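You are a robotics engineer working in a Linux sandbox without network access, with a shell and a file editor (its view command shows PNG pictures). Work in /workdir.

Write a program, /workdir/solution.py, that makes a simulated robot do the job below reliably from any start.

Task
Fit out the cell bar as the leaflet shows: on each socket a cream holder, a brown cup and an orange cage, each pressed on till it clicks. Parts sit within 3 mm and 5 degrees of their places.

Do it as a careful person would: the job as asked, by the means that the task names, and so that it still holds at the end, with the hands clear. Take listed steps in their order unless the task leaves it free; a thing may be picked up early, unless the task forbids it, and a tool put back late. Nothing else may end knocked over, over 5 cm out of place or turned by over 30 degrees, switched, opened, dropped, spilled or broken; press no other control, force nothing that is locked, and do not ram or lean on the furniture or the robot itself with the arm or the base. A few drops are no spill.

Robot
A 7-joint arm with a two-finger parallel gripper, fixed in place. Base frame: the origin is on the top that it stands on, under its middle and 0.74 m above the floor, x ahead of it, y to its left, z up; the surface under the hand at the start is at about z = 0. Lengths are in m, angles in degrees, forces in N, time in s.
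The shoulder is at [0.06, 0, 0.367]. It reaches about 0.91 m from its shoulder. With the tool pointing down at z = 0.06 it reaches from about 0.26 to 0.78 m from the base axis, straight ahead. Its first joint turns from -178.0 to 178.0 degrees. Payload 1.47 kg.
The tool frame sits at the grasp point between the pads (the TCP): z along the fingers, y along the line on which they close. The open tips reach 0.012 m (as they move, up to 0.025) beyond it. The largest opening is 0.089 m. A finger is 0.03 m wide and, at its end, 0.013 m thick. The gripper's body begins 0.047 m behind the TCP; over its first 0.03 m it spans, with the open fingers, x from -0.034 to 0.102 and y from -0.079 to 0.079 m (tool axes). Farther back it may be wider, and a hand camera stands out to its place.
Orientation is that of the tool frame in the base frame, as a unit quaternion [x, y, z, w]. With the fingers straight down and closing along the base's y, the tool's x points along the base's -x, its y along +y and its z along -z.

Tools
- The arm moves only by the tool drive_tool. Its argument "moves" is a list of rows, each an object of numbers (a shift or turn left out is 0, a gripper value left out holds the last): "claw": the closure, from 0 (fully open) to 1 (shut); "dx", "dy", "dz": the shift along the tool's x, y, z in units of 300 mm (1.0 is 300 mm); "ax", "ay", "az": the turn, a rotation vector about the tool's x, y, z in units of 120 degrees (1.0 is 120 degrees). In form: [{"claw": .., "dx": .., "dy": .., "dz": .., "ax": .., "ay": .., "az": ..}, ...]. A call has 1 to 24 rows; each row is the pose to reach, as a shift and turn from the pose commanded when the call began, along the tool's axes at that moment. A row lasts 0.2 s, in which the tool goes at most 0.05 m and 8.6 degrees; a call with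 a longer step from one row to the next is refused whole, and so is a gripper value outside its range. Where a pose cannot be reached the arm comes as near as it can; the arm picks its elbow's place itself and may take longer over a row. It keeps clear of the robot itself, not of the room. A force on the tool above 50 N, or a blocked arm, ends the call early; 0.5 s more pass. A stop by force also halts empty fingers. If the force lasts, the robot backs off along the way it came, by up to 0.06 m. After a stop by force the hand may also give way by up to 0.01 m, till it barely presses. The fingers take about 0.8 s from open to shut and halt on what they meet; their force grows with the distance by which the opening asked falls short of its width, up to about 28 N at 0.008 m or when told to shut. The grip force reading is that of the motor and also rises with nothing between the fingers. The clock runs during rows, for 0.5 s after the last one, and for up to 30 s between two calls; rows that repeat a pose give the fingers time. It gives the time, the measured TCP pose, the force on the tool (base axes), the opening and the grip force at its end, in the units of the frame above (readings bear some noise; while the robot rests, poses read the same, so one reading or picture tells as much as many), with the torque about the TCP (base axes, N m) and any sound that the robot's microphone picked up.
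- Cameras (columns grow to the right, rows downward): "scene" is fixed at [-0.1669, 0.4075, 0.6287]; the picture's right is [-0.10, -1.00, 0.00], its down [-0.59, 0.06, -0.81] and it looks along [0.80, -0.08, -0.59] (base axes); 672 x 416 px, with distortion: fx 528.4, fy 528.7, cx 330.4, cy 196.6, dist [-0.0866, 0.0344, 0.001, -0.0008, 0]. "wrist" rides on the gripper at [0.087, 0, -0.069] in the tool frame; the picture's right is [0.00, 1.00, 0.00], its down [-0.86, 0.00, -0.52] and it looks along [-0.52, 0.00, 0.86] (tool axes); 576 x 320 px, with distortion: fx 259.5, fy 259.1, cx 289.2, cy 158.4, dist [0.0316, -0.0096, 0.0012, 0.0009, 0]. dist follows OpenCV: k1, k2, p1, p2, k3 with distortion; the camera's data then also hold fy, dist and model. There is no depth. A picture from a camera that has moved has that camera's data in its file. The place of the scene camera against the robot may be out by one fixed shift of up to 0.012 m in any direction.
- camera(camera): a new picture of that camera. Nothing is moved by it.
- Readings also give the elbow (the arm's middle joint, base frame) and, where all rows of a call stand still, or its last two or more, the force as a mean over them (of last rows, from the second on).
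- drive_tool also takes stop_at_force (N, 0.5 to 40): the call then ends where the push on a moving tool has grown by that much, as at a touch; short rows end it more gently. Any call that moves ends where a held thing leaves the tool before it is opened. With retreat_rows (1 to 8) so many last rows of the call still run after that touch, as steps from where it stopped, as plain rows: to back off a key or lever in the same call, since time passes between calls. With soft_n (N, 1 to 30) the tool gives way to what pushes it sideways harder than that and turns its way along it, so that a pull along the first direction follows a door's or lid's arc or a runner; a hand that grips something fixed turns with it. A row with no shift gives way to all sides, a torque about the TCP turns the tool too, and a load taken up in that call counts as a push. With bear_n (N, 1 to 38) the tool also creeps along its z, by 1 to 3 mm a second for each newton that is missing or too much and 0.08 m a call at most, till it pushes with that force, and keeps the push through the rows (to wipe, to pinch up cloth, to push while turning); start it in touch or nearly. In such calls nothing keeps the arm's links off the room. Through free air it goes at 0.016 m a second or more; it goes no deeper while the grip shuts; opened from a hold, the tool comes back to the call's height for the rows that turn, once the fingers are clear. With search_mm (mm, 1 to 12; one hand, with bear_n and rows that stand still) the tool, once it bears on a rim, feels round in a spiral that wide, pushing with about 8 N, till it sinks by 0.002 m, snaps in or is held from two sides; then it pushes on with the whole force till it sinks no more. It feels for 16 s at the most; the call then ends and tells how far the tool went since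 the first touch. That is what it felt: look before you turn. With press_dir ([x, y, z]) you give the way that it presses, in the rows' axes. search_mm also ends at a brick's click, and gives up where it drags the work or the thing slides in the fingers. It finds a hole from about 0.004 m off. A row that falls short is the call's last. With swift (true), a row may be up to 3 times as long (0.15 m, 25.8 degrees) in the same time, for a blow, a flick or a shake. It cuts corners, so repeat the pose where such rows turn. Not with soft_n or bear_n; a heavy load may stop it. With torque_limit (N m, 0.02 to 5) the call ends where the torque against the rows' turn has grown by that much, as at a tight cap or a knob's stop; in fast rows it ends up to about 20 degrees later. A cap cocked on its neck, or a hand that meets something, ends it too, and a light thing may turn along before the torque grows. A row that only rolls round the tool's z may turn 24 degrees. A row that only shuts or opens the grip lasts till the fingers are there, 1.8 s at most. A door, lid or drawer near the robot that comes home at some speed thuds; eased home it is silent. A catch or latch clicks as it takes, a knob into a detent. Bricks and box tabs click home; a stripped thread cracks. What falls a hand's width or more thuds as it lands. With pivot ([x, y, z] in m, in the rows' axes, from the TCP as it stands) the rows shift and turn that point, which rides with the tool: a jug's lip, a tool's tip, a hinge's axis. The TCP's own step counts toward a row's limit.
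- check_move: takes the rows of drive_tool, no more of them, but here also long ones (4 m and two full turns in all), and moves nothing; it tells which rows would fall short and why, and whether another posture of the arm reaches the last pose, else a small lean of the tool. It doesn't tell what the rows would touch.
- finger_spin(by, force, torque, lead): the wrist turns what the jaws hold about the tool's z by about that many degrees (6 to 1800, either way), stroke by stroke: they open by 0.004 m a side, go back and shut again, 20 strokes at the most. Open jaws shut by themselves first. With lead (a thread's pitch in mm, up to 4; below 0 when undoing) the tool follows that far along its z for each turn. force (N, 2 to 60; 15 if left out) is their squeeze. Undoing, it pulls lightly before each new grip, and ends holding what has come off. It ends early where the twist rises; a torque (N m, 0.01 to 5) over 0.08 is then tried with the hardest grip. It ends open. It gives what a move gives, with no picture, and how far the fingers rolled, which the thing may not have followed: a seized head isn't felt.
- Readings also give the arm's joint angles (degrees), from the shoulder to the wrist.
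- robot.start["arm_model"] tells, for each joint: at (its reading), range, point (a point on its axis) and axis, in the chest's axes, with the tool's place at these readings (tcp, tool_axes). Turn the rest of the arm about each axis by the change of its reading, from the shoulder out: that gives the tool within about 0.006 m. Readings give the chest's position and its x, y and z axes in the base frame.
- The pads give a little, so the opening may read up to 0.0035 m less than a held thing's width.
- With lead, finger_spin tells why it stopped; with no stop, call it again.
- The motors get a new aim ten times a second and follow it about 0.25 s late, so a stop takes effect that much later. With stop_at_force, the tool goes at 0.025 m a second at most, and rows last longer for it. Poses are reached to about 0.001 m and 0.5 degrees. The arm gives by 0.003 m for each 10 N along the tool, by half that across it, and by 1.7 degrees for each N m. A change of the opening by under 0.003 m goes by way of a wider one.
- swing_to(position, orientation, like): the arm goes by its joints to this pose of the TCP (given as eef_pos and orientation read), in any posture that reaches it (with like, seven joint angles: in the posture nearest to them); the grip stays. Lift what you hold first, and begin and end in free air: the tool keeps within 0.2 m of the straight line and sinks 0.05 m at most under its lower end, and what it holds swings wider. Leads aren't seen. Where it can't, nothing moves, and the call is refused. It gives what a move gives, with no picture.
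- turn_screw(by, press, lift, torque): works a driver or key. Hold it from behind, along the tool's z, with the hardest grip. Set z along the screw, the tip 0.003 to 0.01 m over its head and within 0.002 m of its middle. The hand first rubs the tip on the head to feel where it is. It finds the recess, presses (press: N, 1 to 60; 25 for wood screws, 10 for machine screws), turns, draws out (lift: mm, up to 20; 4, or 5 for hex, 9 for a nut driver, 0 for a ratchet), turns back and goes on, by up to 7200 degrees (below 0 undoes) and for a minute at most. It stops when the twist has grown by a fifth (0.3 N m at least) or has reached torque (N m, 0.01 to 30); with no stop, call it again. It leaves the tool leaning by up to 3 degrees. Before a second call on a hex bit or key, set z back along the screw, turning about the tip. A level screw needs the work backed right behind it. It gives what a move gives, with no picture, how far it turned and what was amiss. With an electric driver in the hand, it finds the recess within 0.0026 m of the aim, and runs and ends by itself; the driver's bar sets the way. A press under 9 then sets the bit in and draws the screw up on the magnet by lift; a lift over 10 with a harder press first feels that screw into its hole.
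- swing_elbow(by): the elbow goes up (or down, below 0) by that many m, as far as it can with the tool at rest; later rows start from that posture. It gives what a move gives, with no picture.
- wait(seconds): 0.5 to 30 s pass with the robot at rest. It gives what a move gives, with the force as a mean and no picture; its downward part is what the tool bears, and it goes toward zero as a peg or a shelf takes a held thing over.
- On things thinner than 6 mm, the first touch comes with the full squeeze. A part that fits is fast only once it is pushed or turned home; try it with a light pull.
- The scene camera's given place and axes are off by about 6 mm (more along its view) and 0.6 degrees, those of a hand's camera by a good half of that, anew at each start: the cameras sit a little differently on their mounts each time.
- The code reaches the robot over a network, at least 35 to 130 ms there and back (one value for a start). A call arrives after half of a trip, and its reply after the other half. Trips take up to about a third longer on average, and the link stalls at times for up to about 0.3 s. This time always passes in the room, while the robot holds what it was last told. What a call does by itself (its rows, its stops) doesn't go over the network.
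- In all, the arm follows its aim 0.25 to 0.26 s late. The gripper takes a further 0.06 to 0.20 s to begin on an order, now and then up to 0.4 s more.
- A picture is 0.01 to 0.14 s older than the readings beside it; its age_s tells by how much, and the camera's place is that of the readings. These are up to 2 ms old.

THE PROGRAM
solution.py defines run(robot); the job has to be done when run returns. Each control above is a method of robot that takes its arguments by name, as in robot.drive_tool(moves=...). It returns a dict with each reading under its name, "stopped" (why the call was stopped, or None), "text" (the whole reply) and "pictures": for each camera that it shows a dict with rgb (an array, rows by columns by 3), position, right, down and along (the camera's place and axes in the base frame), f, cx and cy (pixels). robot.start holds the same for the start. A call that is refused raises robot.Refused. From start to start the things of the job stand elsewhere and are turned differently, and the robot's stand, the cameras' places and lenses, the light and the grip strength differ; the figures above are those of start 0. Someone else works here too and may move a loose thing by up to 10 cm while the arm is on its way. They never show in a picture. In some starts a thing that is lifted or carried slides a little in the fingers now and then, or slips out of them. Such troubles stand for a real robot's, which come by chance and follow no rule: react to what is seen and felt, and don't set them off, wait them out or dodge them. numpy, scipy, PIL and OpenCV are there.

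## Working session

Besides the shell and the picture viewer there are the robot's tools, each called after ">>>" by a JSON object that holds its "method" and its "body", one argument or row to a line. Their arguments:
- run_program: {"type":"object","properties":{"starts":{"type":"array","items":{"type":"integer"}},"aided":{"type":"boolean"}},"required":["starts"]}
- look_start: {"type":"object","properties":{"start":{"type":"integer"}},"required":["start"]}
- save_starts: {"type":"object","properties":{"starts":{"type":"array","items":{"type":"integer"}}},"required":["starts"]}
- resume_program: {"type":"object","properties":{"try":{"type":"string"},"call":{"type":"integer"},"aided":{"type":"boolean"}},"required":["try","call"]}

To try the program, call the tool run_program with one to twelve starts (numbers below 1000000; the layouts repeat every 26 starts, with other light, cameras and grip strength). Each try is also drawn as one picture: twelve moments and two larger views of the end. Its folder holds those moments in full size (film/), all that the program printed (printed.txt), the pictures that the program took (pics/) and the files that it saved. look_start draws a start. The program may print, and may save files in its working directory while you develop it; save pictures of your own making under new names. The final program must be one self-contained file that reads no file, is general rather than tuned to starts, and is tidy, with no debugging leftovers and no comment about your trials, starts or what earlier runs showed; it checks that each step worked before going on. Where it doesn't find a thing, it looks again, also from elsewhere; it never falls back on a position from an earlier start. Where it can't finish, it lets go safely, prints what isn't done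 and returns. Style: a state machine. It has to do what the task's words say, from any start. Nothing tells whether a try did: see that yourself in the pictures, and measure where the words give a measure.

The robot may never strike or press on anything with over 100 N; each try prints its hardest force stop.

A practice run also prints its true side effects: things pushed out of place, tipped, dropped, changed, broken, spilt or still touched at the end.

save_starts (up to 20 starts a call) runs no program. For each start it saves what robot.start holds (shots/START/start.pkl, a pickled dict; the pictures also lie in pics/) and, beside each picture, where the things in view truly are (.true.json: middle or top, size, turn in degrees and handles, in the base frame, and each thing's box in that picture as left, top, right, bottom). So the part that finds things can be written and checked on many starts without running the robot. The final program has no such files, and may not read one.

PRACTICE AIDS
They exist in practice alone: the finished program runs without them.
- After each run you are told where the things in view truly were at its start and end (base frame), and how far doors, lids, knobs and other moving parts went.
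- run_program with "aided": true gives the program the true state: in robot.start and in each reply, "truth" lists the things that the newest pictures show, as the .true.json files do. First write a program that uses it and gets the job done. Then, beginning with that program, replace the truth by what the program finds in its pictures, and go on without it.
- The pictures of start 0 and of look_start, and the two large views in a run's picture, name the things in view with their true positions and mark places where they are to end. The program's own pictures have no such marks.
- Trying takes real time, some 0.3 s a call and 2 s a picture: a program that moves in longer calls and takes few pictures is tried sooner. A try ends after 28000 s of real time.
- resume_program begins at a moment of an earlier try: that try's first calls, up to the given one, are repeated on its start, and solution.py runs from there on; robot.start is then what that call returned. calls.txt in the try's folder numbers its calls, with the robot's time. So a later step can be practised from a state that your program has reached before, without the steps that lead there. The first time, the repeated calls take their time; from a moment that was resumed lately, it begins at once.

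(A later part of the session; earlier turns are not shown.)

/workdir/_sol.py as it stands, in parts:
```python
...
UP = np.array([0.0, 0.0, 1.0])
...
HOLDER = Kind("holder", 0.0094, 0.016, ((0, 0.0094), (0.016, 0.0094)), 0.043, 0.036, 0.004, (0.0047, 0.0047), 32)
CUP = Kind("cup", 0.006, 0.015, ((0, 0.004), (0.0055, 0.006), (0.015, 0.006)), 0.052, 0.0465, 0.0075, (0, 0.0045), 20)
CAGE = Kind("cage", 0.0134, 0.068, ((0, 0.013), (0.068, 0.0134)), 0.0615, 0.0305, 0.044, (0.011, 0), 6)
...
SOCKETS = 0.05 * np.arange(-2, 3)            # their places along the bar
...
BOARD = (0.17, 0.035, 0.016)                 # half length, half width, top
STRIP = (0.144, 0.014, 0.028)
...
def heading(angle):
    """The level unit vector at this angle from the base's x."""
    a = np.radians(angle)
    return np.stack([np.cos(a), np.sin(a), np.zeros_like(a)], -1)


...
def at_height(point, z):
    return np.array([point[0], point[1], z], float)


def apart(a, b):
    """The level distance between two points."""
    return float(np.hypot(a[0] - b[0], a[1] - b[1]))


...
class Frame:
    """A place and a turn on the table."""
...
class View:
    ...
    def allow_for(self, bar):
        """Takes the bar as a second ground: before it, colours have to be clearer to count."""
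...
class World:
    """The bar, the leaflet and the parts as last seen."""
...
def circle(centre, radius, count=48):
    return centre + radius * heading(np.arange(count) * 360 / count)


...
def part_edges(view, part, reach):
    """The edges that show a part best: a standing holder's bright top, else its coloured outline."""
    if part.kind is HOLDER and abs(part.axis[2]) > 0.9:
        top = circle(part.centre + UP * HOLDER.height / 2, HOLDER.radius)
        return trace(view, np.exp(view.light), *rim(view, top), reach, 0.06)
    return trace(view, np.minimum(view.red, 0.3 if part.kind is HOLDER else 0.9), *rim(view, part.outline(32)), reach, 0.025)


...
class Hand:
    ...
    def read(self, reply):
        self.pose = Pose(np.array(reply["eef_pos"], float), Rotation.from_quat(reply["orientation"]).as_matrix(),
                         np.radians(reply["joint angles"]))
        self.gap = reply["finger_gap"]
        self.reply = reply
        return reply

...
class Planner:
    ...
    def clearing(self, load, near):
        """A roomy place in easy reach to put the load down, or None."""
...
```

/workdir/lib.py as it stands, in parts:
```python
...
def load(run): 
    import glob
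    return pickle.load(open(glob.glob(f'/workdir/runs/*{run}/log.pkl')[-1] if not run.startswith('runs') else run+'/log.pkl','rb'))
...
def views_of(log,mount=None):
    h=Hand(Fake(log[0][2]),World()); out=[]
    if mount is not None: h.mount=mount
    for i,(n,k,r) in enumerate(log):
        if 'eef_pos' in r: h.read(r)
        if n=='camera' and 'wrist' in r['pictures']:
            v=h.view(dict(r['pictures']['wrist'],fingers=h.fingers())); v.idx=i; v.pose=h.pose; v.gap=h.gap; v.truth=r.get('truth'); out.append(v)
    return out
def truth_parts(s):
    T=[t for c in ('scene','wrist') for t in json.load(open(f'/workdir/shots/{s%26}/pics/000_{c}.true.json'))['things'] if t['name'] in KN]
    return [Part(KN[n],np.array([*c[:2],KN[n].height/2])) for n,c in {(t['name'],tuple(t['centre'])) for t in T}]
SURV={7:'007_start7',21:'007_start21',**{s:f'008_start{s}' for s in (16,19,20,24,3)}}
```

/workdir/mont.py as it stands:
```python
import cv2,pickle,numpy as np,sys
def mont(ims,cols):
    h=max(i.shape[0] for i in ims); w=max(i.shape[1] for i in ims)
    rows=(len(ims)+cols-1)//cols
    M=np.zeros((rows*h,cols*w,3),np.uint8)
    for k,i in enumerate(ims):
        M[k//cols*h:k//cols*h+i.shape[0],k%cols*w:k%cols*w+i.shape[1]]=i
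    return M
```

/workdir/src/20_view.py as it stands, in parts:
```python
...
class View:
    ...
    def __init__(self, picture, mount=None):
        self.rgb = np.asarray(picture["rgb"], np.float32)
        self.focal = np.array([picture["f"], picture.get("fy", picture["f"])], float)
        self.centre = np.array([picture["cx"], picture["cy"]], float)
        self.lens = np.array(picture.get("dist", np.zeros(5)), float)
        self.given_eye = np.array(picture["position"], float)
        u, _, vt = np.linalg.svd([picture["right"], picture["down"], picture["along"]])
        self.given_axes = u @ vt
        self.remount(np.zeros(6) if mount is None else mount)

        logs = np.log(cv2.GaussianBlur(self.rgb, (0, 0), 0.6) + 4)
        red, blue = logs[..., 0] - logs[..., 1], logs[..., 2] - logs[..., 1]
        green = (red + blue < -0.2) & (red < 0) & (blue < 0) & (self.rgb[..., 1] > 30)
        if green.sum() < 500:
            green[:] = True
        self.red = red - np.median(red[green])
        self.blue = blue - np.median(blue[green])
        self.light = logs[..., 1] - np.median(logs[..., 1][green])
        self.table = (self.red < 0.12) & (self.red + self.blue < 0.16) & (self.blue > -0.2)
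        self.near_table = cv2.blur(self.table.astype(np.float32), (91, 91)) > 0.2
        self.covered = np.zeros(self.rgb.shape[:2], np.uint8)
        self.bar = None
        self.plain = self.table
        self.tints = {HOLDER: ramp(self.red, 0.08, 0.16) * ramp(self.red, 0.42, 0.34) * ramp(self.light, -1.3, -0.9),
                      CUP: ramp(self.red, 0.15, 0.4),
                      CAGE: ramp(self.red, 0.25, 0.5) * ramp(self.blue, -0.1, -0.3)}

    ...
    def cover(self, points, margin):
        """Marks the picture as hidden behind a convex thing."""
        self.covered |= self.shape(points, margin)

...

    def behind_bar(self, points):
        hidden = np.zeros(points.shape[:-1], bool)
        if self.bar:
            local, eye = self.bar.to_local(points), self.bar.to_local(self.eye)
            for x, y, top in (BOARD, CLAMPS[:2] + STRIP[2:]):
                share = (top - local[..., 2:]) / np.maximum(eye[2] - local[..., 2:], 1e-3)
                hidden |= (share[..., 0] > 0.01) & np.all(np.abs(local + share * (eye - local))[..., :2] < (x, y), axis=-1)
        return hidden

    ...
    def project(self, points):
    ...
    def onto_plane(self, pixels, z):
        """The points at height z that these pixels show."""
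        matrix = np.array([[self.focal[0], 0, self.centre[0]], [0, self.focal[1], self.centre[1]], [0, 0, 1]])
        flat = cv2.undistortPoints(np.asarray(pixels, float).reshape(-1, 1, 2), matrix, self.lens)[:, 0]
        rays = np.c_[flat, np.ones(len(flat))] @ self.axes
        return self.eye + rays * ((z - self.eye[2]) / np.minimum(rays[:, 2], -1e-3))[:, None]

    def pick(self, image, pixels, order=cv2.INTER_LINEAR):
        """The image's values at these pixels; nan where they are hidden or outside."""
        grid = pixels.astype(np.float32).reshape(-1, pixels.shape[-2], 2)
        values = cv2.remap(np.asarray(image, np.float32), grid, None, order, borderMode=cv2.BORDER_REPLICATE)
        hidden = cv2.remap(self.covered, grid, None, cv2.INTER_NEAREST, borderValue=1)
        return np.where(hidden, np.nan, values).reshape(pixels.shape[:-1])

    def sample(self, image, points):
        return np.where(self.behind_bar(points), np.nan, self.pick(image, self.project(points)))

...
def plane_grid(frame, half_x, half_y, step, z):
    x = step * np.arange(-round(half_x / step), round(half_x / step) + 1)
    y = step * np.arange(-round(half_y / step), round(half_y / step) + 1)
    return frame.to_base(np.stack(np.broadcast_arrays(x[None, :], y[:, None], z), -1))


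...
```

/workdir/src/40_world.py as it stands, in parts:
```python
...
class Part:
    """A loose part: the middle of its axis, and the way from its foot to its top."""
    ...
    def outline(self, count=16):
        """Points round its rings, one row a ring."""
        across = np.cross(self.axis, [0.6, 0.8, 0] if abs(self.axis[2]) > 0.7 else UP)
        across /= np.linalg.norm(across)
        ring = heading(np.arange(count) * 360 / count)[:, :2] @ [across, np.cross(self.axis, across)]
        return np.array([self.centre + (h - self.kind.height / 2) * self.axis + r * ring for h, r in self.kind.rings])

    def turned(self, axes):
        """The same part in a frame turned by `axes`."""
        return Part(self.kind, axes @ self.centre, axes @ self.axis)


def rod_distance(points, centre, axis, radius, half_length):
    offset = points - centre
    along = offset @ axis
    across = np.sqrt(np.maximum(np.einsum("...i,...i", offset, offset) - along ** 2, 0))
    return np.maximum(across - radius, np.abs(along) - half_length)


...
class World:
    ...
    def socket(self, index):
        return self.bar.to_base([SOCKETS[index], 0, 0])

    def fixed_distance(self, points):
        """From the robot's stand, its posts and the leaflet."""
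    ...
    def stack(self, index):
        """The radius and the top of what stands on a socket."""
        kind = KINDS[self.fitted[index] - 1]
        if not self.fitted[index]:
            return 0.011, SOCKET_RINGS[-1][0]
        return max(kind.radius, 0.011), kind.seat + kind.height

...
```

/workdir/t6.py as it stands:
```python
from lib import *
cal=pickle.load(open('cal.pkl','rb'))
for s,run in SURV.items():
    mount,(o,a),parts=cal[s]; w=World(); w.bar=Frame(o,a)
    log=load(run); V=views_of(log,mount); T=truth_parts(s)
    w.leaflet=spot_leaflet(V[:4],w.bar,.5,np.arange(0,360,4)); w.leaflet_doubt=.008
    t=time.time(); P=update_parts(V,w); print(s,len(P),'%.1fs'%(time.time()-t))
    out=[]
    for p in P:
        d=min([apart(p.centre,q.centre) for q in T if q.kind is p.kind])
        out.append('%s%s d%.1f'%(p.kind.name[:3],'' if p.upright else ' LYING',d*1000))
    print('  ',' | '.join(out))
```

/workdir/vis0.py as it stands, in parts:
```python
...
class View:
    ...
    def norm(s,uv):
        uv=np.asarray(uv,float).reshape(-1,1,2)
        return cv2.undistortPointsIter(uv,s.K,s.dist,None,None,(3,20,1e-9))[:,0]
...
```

View /workdir/v/a.png

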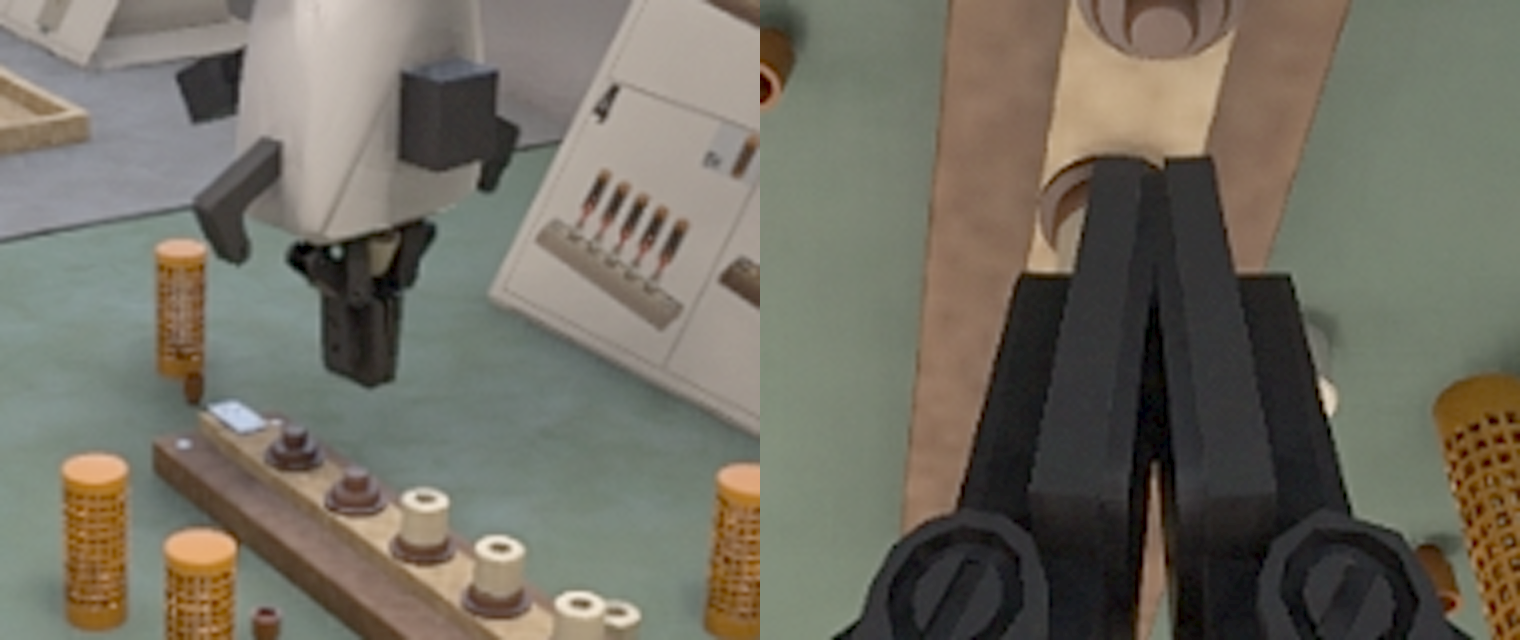

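```bash
cd /workdir
cat > t11.py <<'E'
from lib import *
cal=pickle.load(open('cal.pkl','rb'))
s=16; run=SURV[s]
mount,(o,a),parts=cal[s]; w=World(); w.bar=Frame(o,a)
log=load(run); V=views_of(log,mount); T=truth_parts(s)
for v in V: v.allow_for(w.bar)
ims=[]
for v in V:
    core = cv2.erode((v.tints[HOLDER] > 0.5).astype(np.uint8), np.ones((3, 3), np.uint8))&(v.covered==0)&v.near_table
    im=v.rgb.astype(np.uint8).copy(); im[core>0]=(255,0,255); ims.append(im); print(core.sum())
cv2.imwrite('v/a.png',mont(ims,3)[...,::-1])
E
python t11.py
```

```text
14711
25884
13504
9386
4287
1817
1865
7723
```

View /workdir/v/a.png

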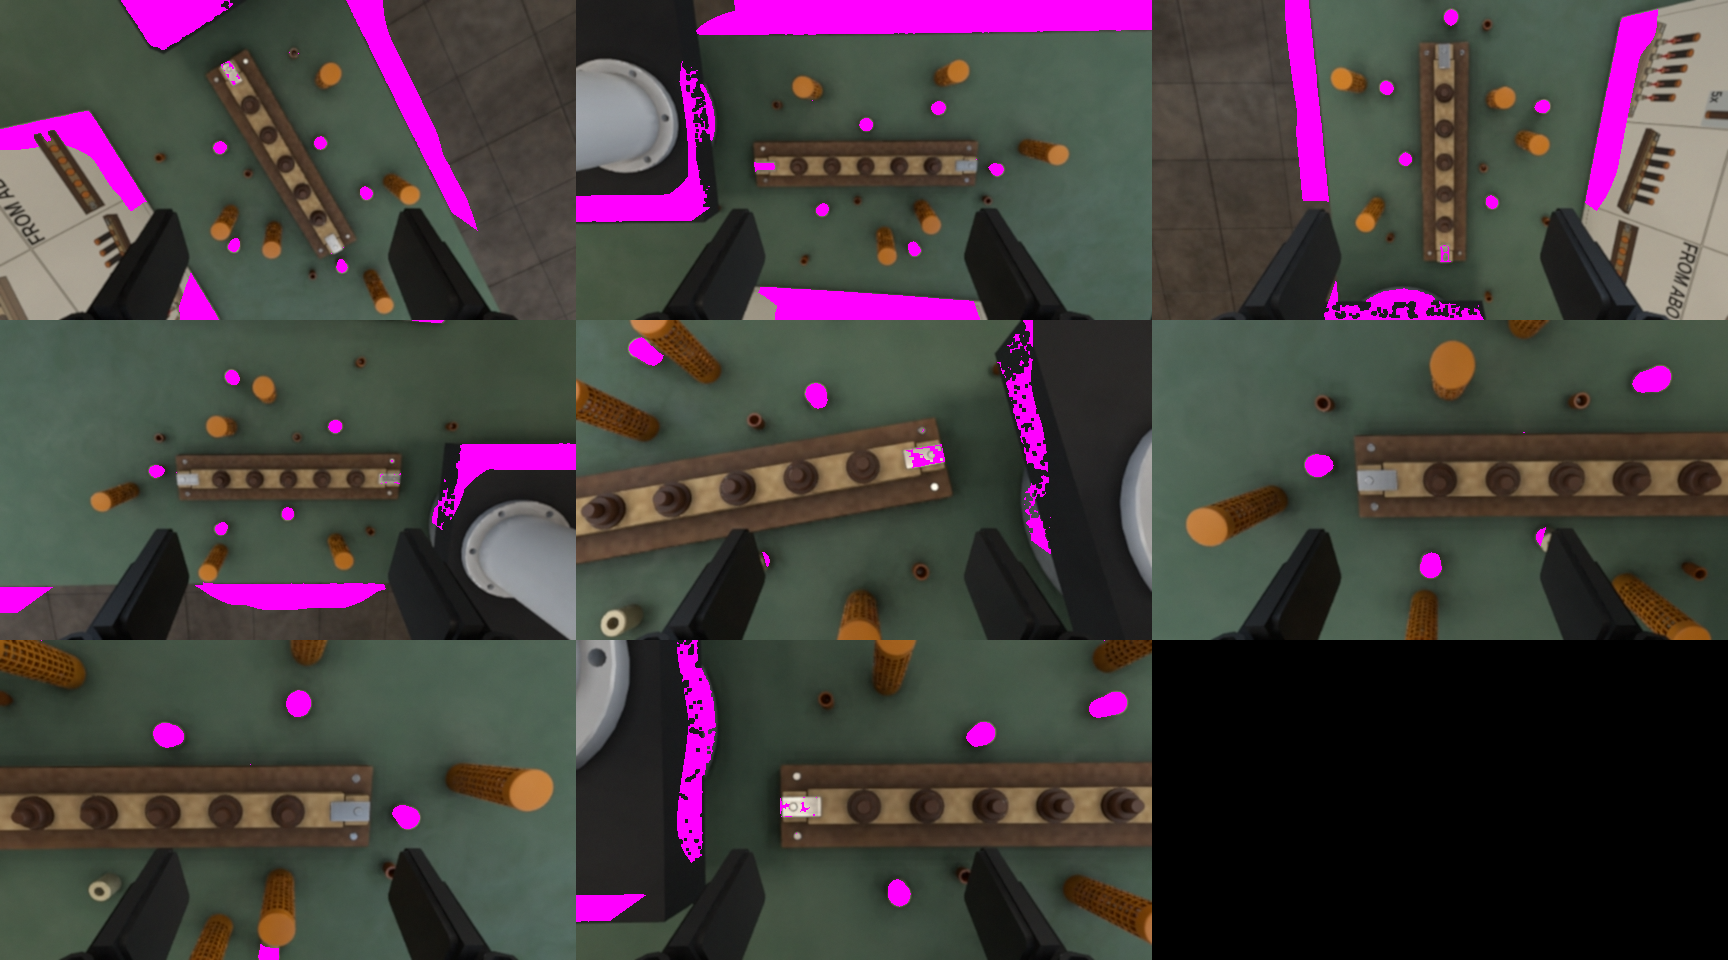

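```bash
cd /workdir; python - <<'E'
import re
p='src/20_view.py'; s=open(p).read()
s=s.replace("""        self.near_table = cv2.blur(self.table.astype(np.float32), (91, 91)) > 0.2
""","")
s=s.replace("""    def behind_bar(self, points):""","""    def in_the_open(self):
        \"\"\"The pixels that are neither hidden nor part of some large thing.\"\"\"
        size = int(0.09 * self.focal[0] / self.eye[2])
        shown = self.covered == 0
        return shown & (cv2.blur((shown & ~self.plain).astype(np.float32), (size, size)) < 0.45)

    def behind_bar(self, points):""")
open(p,'w').write(s)

p='src/40_world.py'; s=open(p).read()
s=s.replace('''    def turned(self, axes):
        """The same part in a frame turned by `axes`."""
        return Part(self.kind, axes @ self.centre, axes @ self.axis)
''','''    def flipped(self):
        return Part(self.kind, self.centre, -self.axis)
''')
open(p,'w').write(s)
E
cat > src/46_find.py <<'E'


# ---------------------------------------------------------------- finding the loose parts

def unit(vectors):
    return vectors / (np.linalg.norm(vectors, axis=-1, keepdims=True) + 1e-12)


def contour(view, kind, centres, axes):
    """For parts placed so: points on their outlines as this view sees them, and the outward ways."""
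    ray = unit(centres - view.eye)
    side = unit(np.cross(ray, axes) + 1e-9)
    lengthwise = np.cross(side, ray)
    turns = np.radians([0, 30, 60, 88, -30, -60, -88])
    outward = np.cos(turns)[:, None] * lengthwise[:, None] + np.sin(turns)[:, None] * side[:, None]
    radial = unit(outward - np.sum(outward * axes[:, None], -1, keepdims=True) * axes[:, None])
    half = axes[:, None] * kind.height / 2
    top, foot = half + kind.radius * radial, -half - kind.rings[0][1] * radial
    flank = np.array([-0.2, 0.4])[:, None] * half + kind.radius * side[:, None]
    points = np.concatenate([top, foot, flank, flank - 2 * kind.radius * side[:, None]], axis=1)
    ways = np.concatenate([outward, -outward] + [s * side[:, None] for s in (1, 1, -1, -1)], axis=1)
    return centres[:, None] + points, ways


def mean_shown(values):
    """The mean of each row, or nan where much of the row is hidden."""
    shown = np.mean(~np.isnan(values), axis=-1)
    return np.where(shown > 0.65, np.nan_to_num(values).mean(axis=-1) / np.maximum(shown, 0.65), np.nan)


def likeness(views, kind, centres, axes):
    """How well the outlines of parts placed so match the pictures: 1 at best, nan where none shows them."""
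    scores = []
    for view in views:
        points, ways = contour(view, kind, centres, axes)
        margin = (0.0012 + 1.2 * np.linalg.norm(centres - view.eye, axis=1) / view.focal[0])[:, None, None]
        core = 0.7 * centres[:, None] + 0.3 * points[:, ::2]
        inner = view.sample(view.tints[kind], np.concatenate([points - margin * ways, core], axis=1))
        outer = view.pick((1 - view.tints[kind]) * (1 + view.plain) / 2, view.project(points + margin * ways))
        scores.append(mean_shown(inner) + mean_shown(outer) - 1)
    count = np.sum(~np.isnan(scores), axis=0)
    return np.where(count > 0, np.nansum(scores, axis=0) / (count + 0.05), np.nan)


def match(views, part):
    return likeness(views, part.kind, part.centre[None], part.axis[None])[0]


def hollowness(views, part, end):
    """How much darker the middle of an end (0 the foot, 1 the top) is than its rim, in each picture that faces it."""
    way = part.axis * (2 * end - 1)
    middle = part.centre + way * part.kind.height / 2
    ring = part.outline(16)[-end] - middle
    bore = max(part.kind.bores) / part.kind.radius
    falls = [mean_shown(view.sample(view.light, middle + np.array([(1 + bore) / 2 * ring, 0.5 * bore * ring]))) @ [1, -1]
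             for view in views if unit(view.eye - middle) @ way > 0.4]
    return [fall for fall in falls if not np.isnan(fall)]


def fitness(views, part):
    """The match of a part's outline, with a bonus for ends that are open or shut as they should be."""
    ends = [np.clip(fall / 0.3 - 1, -1, 1) * (1 if part.kind.bores[end] else -1)
            for end in (0, 1) for fall in hollowness(views, part, end)]
    return np.nan_to_num(match(views, part)) + 0.15 * sum(ends) / max(len(ends), 1) + 0.02 * part.upright


def tinted_spots(views, kind, z):
    """Places at height z that have the kind's colour in most pictures that show them."""
    spots = [np.zeros((0, 3))]
    for view in views:
        core = cv2.erode((view.tints[kind] > 0.5).astype(np.uint8), np.ones((3, 3), np.uint8))
        rows, columns = np.nonzero(core & view.in_the_open())
        if len(rows):
            spots.append(view.onto_plane(np.c_[columns, rows], z))
    step = 0.003 if kind is CAGE else 0.0015
    spots = np.unique(np.round(np.vstack(spots)[:, :2] / step), axis=0) * step
    spots = np.c_[spots, np.full(len(spots), z)][np.hypot(*spots.T) < 1.0]
    spots = spots[::len(spots) // 30000 + 1]
    votes = [np.nan_to_num(view.sample(view.tints[kind], spots[None])[0] - 0.5) for view in views if len(spots)]
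    return spots[np.sum(votes, axis=0) > 0] if votes else spots


def placings(views, world, kind):
    """Centres and axes worth trying for parts of a kind: standing or lying, on the table or on the bar."""
    centres, axes = [], []
    lying = heading(np.arange(0, 180, 10 if kind is CAGE else 30))
    for floor in (0, BOARD[2], STRIP[2]):
        for height, ways in ((kind.height / 2, [UP]), (kind.radius, lying)):
            spots = tinted_spots(views, kind, floor + height)
            spots = spots[(world.floor(spots) == floor) & (world.fixed_distance(spots) > 0)]
            spots = spots[::len(spots) // 1500 + 1]
            centres += [spots] * len(ways)
            axes += [np.tile(way, (len(spots), 1)) for way in ways]
    return centres, axes


def spot_parts(views, world, kind):
    """The parts of a kind that the pictures show. Each is then marked as hiding what lies behind it."""
    centres, axes = placings(views, world, kind)
    scores = np.concatenate([np.nan_to_num(likeness(views, kind, c, a)) if len(c) else [] for c, a in zip(centres, axes)])
    centres, axes = np.vstack(centres), np.vstack(axes)
    scores -= 0.03 * (world.floor(centres) > 0)
    parts = []
    while len(scores) and scores.max() > 0.55:
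        best = np.argmax(scores)
        near = rod_distance(centres, centres[best], axes[best], kind.radius, kind.height / 2) < 0.8 * kind.radius
        rivals = [np.argmax(scores * group) for group in (near & (axes[:, 2] > 0), near & (axes[:, 2] == 0))]
        guesses = [Part(kind, centres[k], axes[k]) for k in rivals if near[k] and scores[k] > 0.3]
        guesses = [g for g in guesses + [g.flipped() for g in guesses] if sharpen(views, g) < 1 and match(views, g) > 0.5]
        scores[near] = 0
        if guesses:
            parts.append(max(guesses, key=lambda guess: fitness(views, guess)))
            for view in views:
                view.cover(parts[-1].outline(), 1)
    return parts


def sharpen(views, part):
    """Moves a part onto its edges; gives their median miss in pixels."""
    miss = np.inf
    for reach in (4, 2):
        edges = [e for view in views if len((e := part_edges(view, part, reach)).points) > 20]
        if not edges:
            return np.inf

        def misses(x, edges=edges):
            turn = Rotation.from_rotvec(x[2] * part.lying * UP)
            out = [e.misses(turn.apply(e.points - part.centre) + part.centre + at_height(x, 0) / 1000) - x[3] for e in edges]
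            return np.concatenate(out + [x * [0.1, 0.1, 1, 1]])

        fit = least_squares(misses, np.zeros(4), loss="cauchy", f_scale=0.2 * reach, x_scale=[1, 1, 0.1, 1], max_nfev=15)
        part.centre = part.centre + at_height(fit.x, 0) / 1000
        part.axis = Rotation.from_rotvec(fit.x[2] * UP).apply(part.axis)
        miss = float(np.median(np.abs(fit.fun)))
    return miss


def vanished(views, part):
    """Whether a picture shows bare table where the part should be."""
    core = 0.5 * (part.outline(6).reshape(1, -1, 3) + part.centre)
    return any(np.mean(view.sample(view.table, core) > 0.5) > 0.6 for view in views)


def confirm(views, part):
    """Sets a known part's place more exactly; False if the pictures speak against it."""
    if np.isnan(match(views, part)):
        return True
    closer = Part(part.kind, part.centre, part.axis)
    if not (sharpen(views, closer) < 1 and match(views, closer) > 0.55):
        return False
    if not part.lying:
        part.centre = closer.centre
    return apart(part.centre, closer.centre) < 0.004


def update_parts(views, world, target=None):
    """Strikes out the parts that have gone, checks the target part and adds new ones."""
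    for view in views:
        view.allow_for(world.bar)
        for index in range(len(SOCKETS)):
            radius, top = world.stack(index)
            view.cover(np.array([circle(world.socket(index) + z * UP, radius, 12) for z in (STRIP[2], top)]), 1)
    world.parts = [part for part in world.parts if not vanished(views, part)]
    for part in sorted(world.parts, key=lambda part: part is target):
        if part is target:
            part.studied = confirm(views, part)
        for view in views:
            view.cover(part.outline(), 2)
    for kind in (CAGE, HOLDER, CUP):
        world.parts += spot_parts(views, world, kind)


def shows_on_socket(views, world, index, kind):
    """The least share of the kind's colour that the pictures show at the top of a part on that socket."""
    ring = circle(world.socket(index) + UP * (kind.seat + kind.height), 0.78 * kind.radius, 24)
    shares = [mean_shown(view.sample(view.tints[kind], ring[None]))[0] for view in views]
    return min((share for share in shares if not np.isnan(share)), default=np.nan)


def find_clearings(views, world):
    """Places with bare table all round them."""
    grid = plane_grid(world.bar, 0.5, 0.5, 0.01, 0.0)
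    table = np.max([np.nan_to_num(view.sample(view.table, grid)) for view in views], axis=0) > 0.5
    return grid[cv2.erode(table.astype(np.uint8), np.ones((9, 9), np.uint8), borderValue=0) > 0]
E
python t6.py
```

```text
Traceback (most recent call last):
  File "/workdir/t6.py", line 7, in <module>
    t=time.time(); P=update_parts(V,w); print(s,len(P),'%.1fs'%(time.time()-t))
                                                ~~~^^^
TypeError: object of type 'NoneType' has no len()
```

```bash
cd /workdir; sed -i 's/P=update_parts(V,w);/update_parts(V,w); P=w.parts;/; s/\x27\x27 if p.upright else \x27 LYING\x27/\x27\x27 if p.upright else \x27 LYING\x27 if p.lying else \x27 DOWN\x27/' t6.py; python t6.py
```

```text
7 15 9.5s
   cag d0.6 | cag d0.9 | cag d0.7 | cag d0.6 | cag d0.6 | hol d0.9 | hol d1.3 | hol d0.8 | hol d1.1 | hol d0.9 | cup d1.5 | cup d0.9 | cup d0.7 | cup d1.0 | cup d0.4
21 15 9.4s
   cag d1.7 | cag d1.0 | cag d0.7 | cag d1.9 | cag d0.6 | hol d1.5 | hol d1.5 | hol d1.5 | hol d0.4 | hol d1.2 | cup d1.6 | cup d1.2 | cup d1.1 | cup d1.2 | cup d2.2
16 15 9.6s
   cag d0.4 | cag d1.1 | cag d1.1 | cag d0.8 | cag d1.5 | hol d0.9 | hol d0.3 | hol d1.1 | hol d0.3 | hol d1.3 | hol d104.5 | cup d0.6 | cup d1.3 | cup d1.3 | cup d0.3
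19 15 9.3s
   cag d0.4 | cag d0.8 | cag d0.7 | cag d0.3 | cag d0.9 | hol d0.9 | hol d1.1 | hol d0.4 | hol d1.1 | hol d1.1 | cup d1.1 | cup d0.3 | cup d0.3 | cup d0.6 | cup LYING d1.8
20 15 10.1s
   cag d0.8 | cag d0.8 | cag d0.6 | cag d0.1 | cag d0.6 | hol d0.7 | hol d1.3 | hol d1.0 | hol d0.5 | hol d1.0 | cup d0.7 | cup d0.7 | cup d0.6 | cup d0.6 | cup d1.2
24 15 9.1s
   cag d0.1 | cag d0.4 | cag d0.7 | cag d0.4 | cag d0.9 | hol d1.0 | hol d0.1 | hol d0.7 | hol d0.5 | hol d0.7 | cup d0.7 | cup d0.2 | cup d0.6 | cup d0.8 | cup d1.0
3 15 8.1s
   cag d1.6 | cag d1.6 | cag d1.3 | cag d1.1 | cag d0.6 | hol d1.0 | hol d1.6 | hol d2.3 | hol d0.9 | hol d1.3 | cup d0.6 | cup d2.0 | cup d1.7 | cup d1.2 | cup d2.0
```

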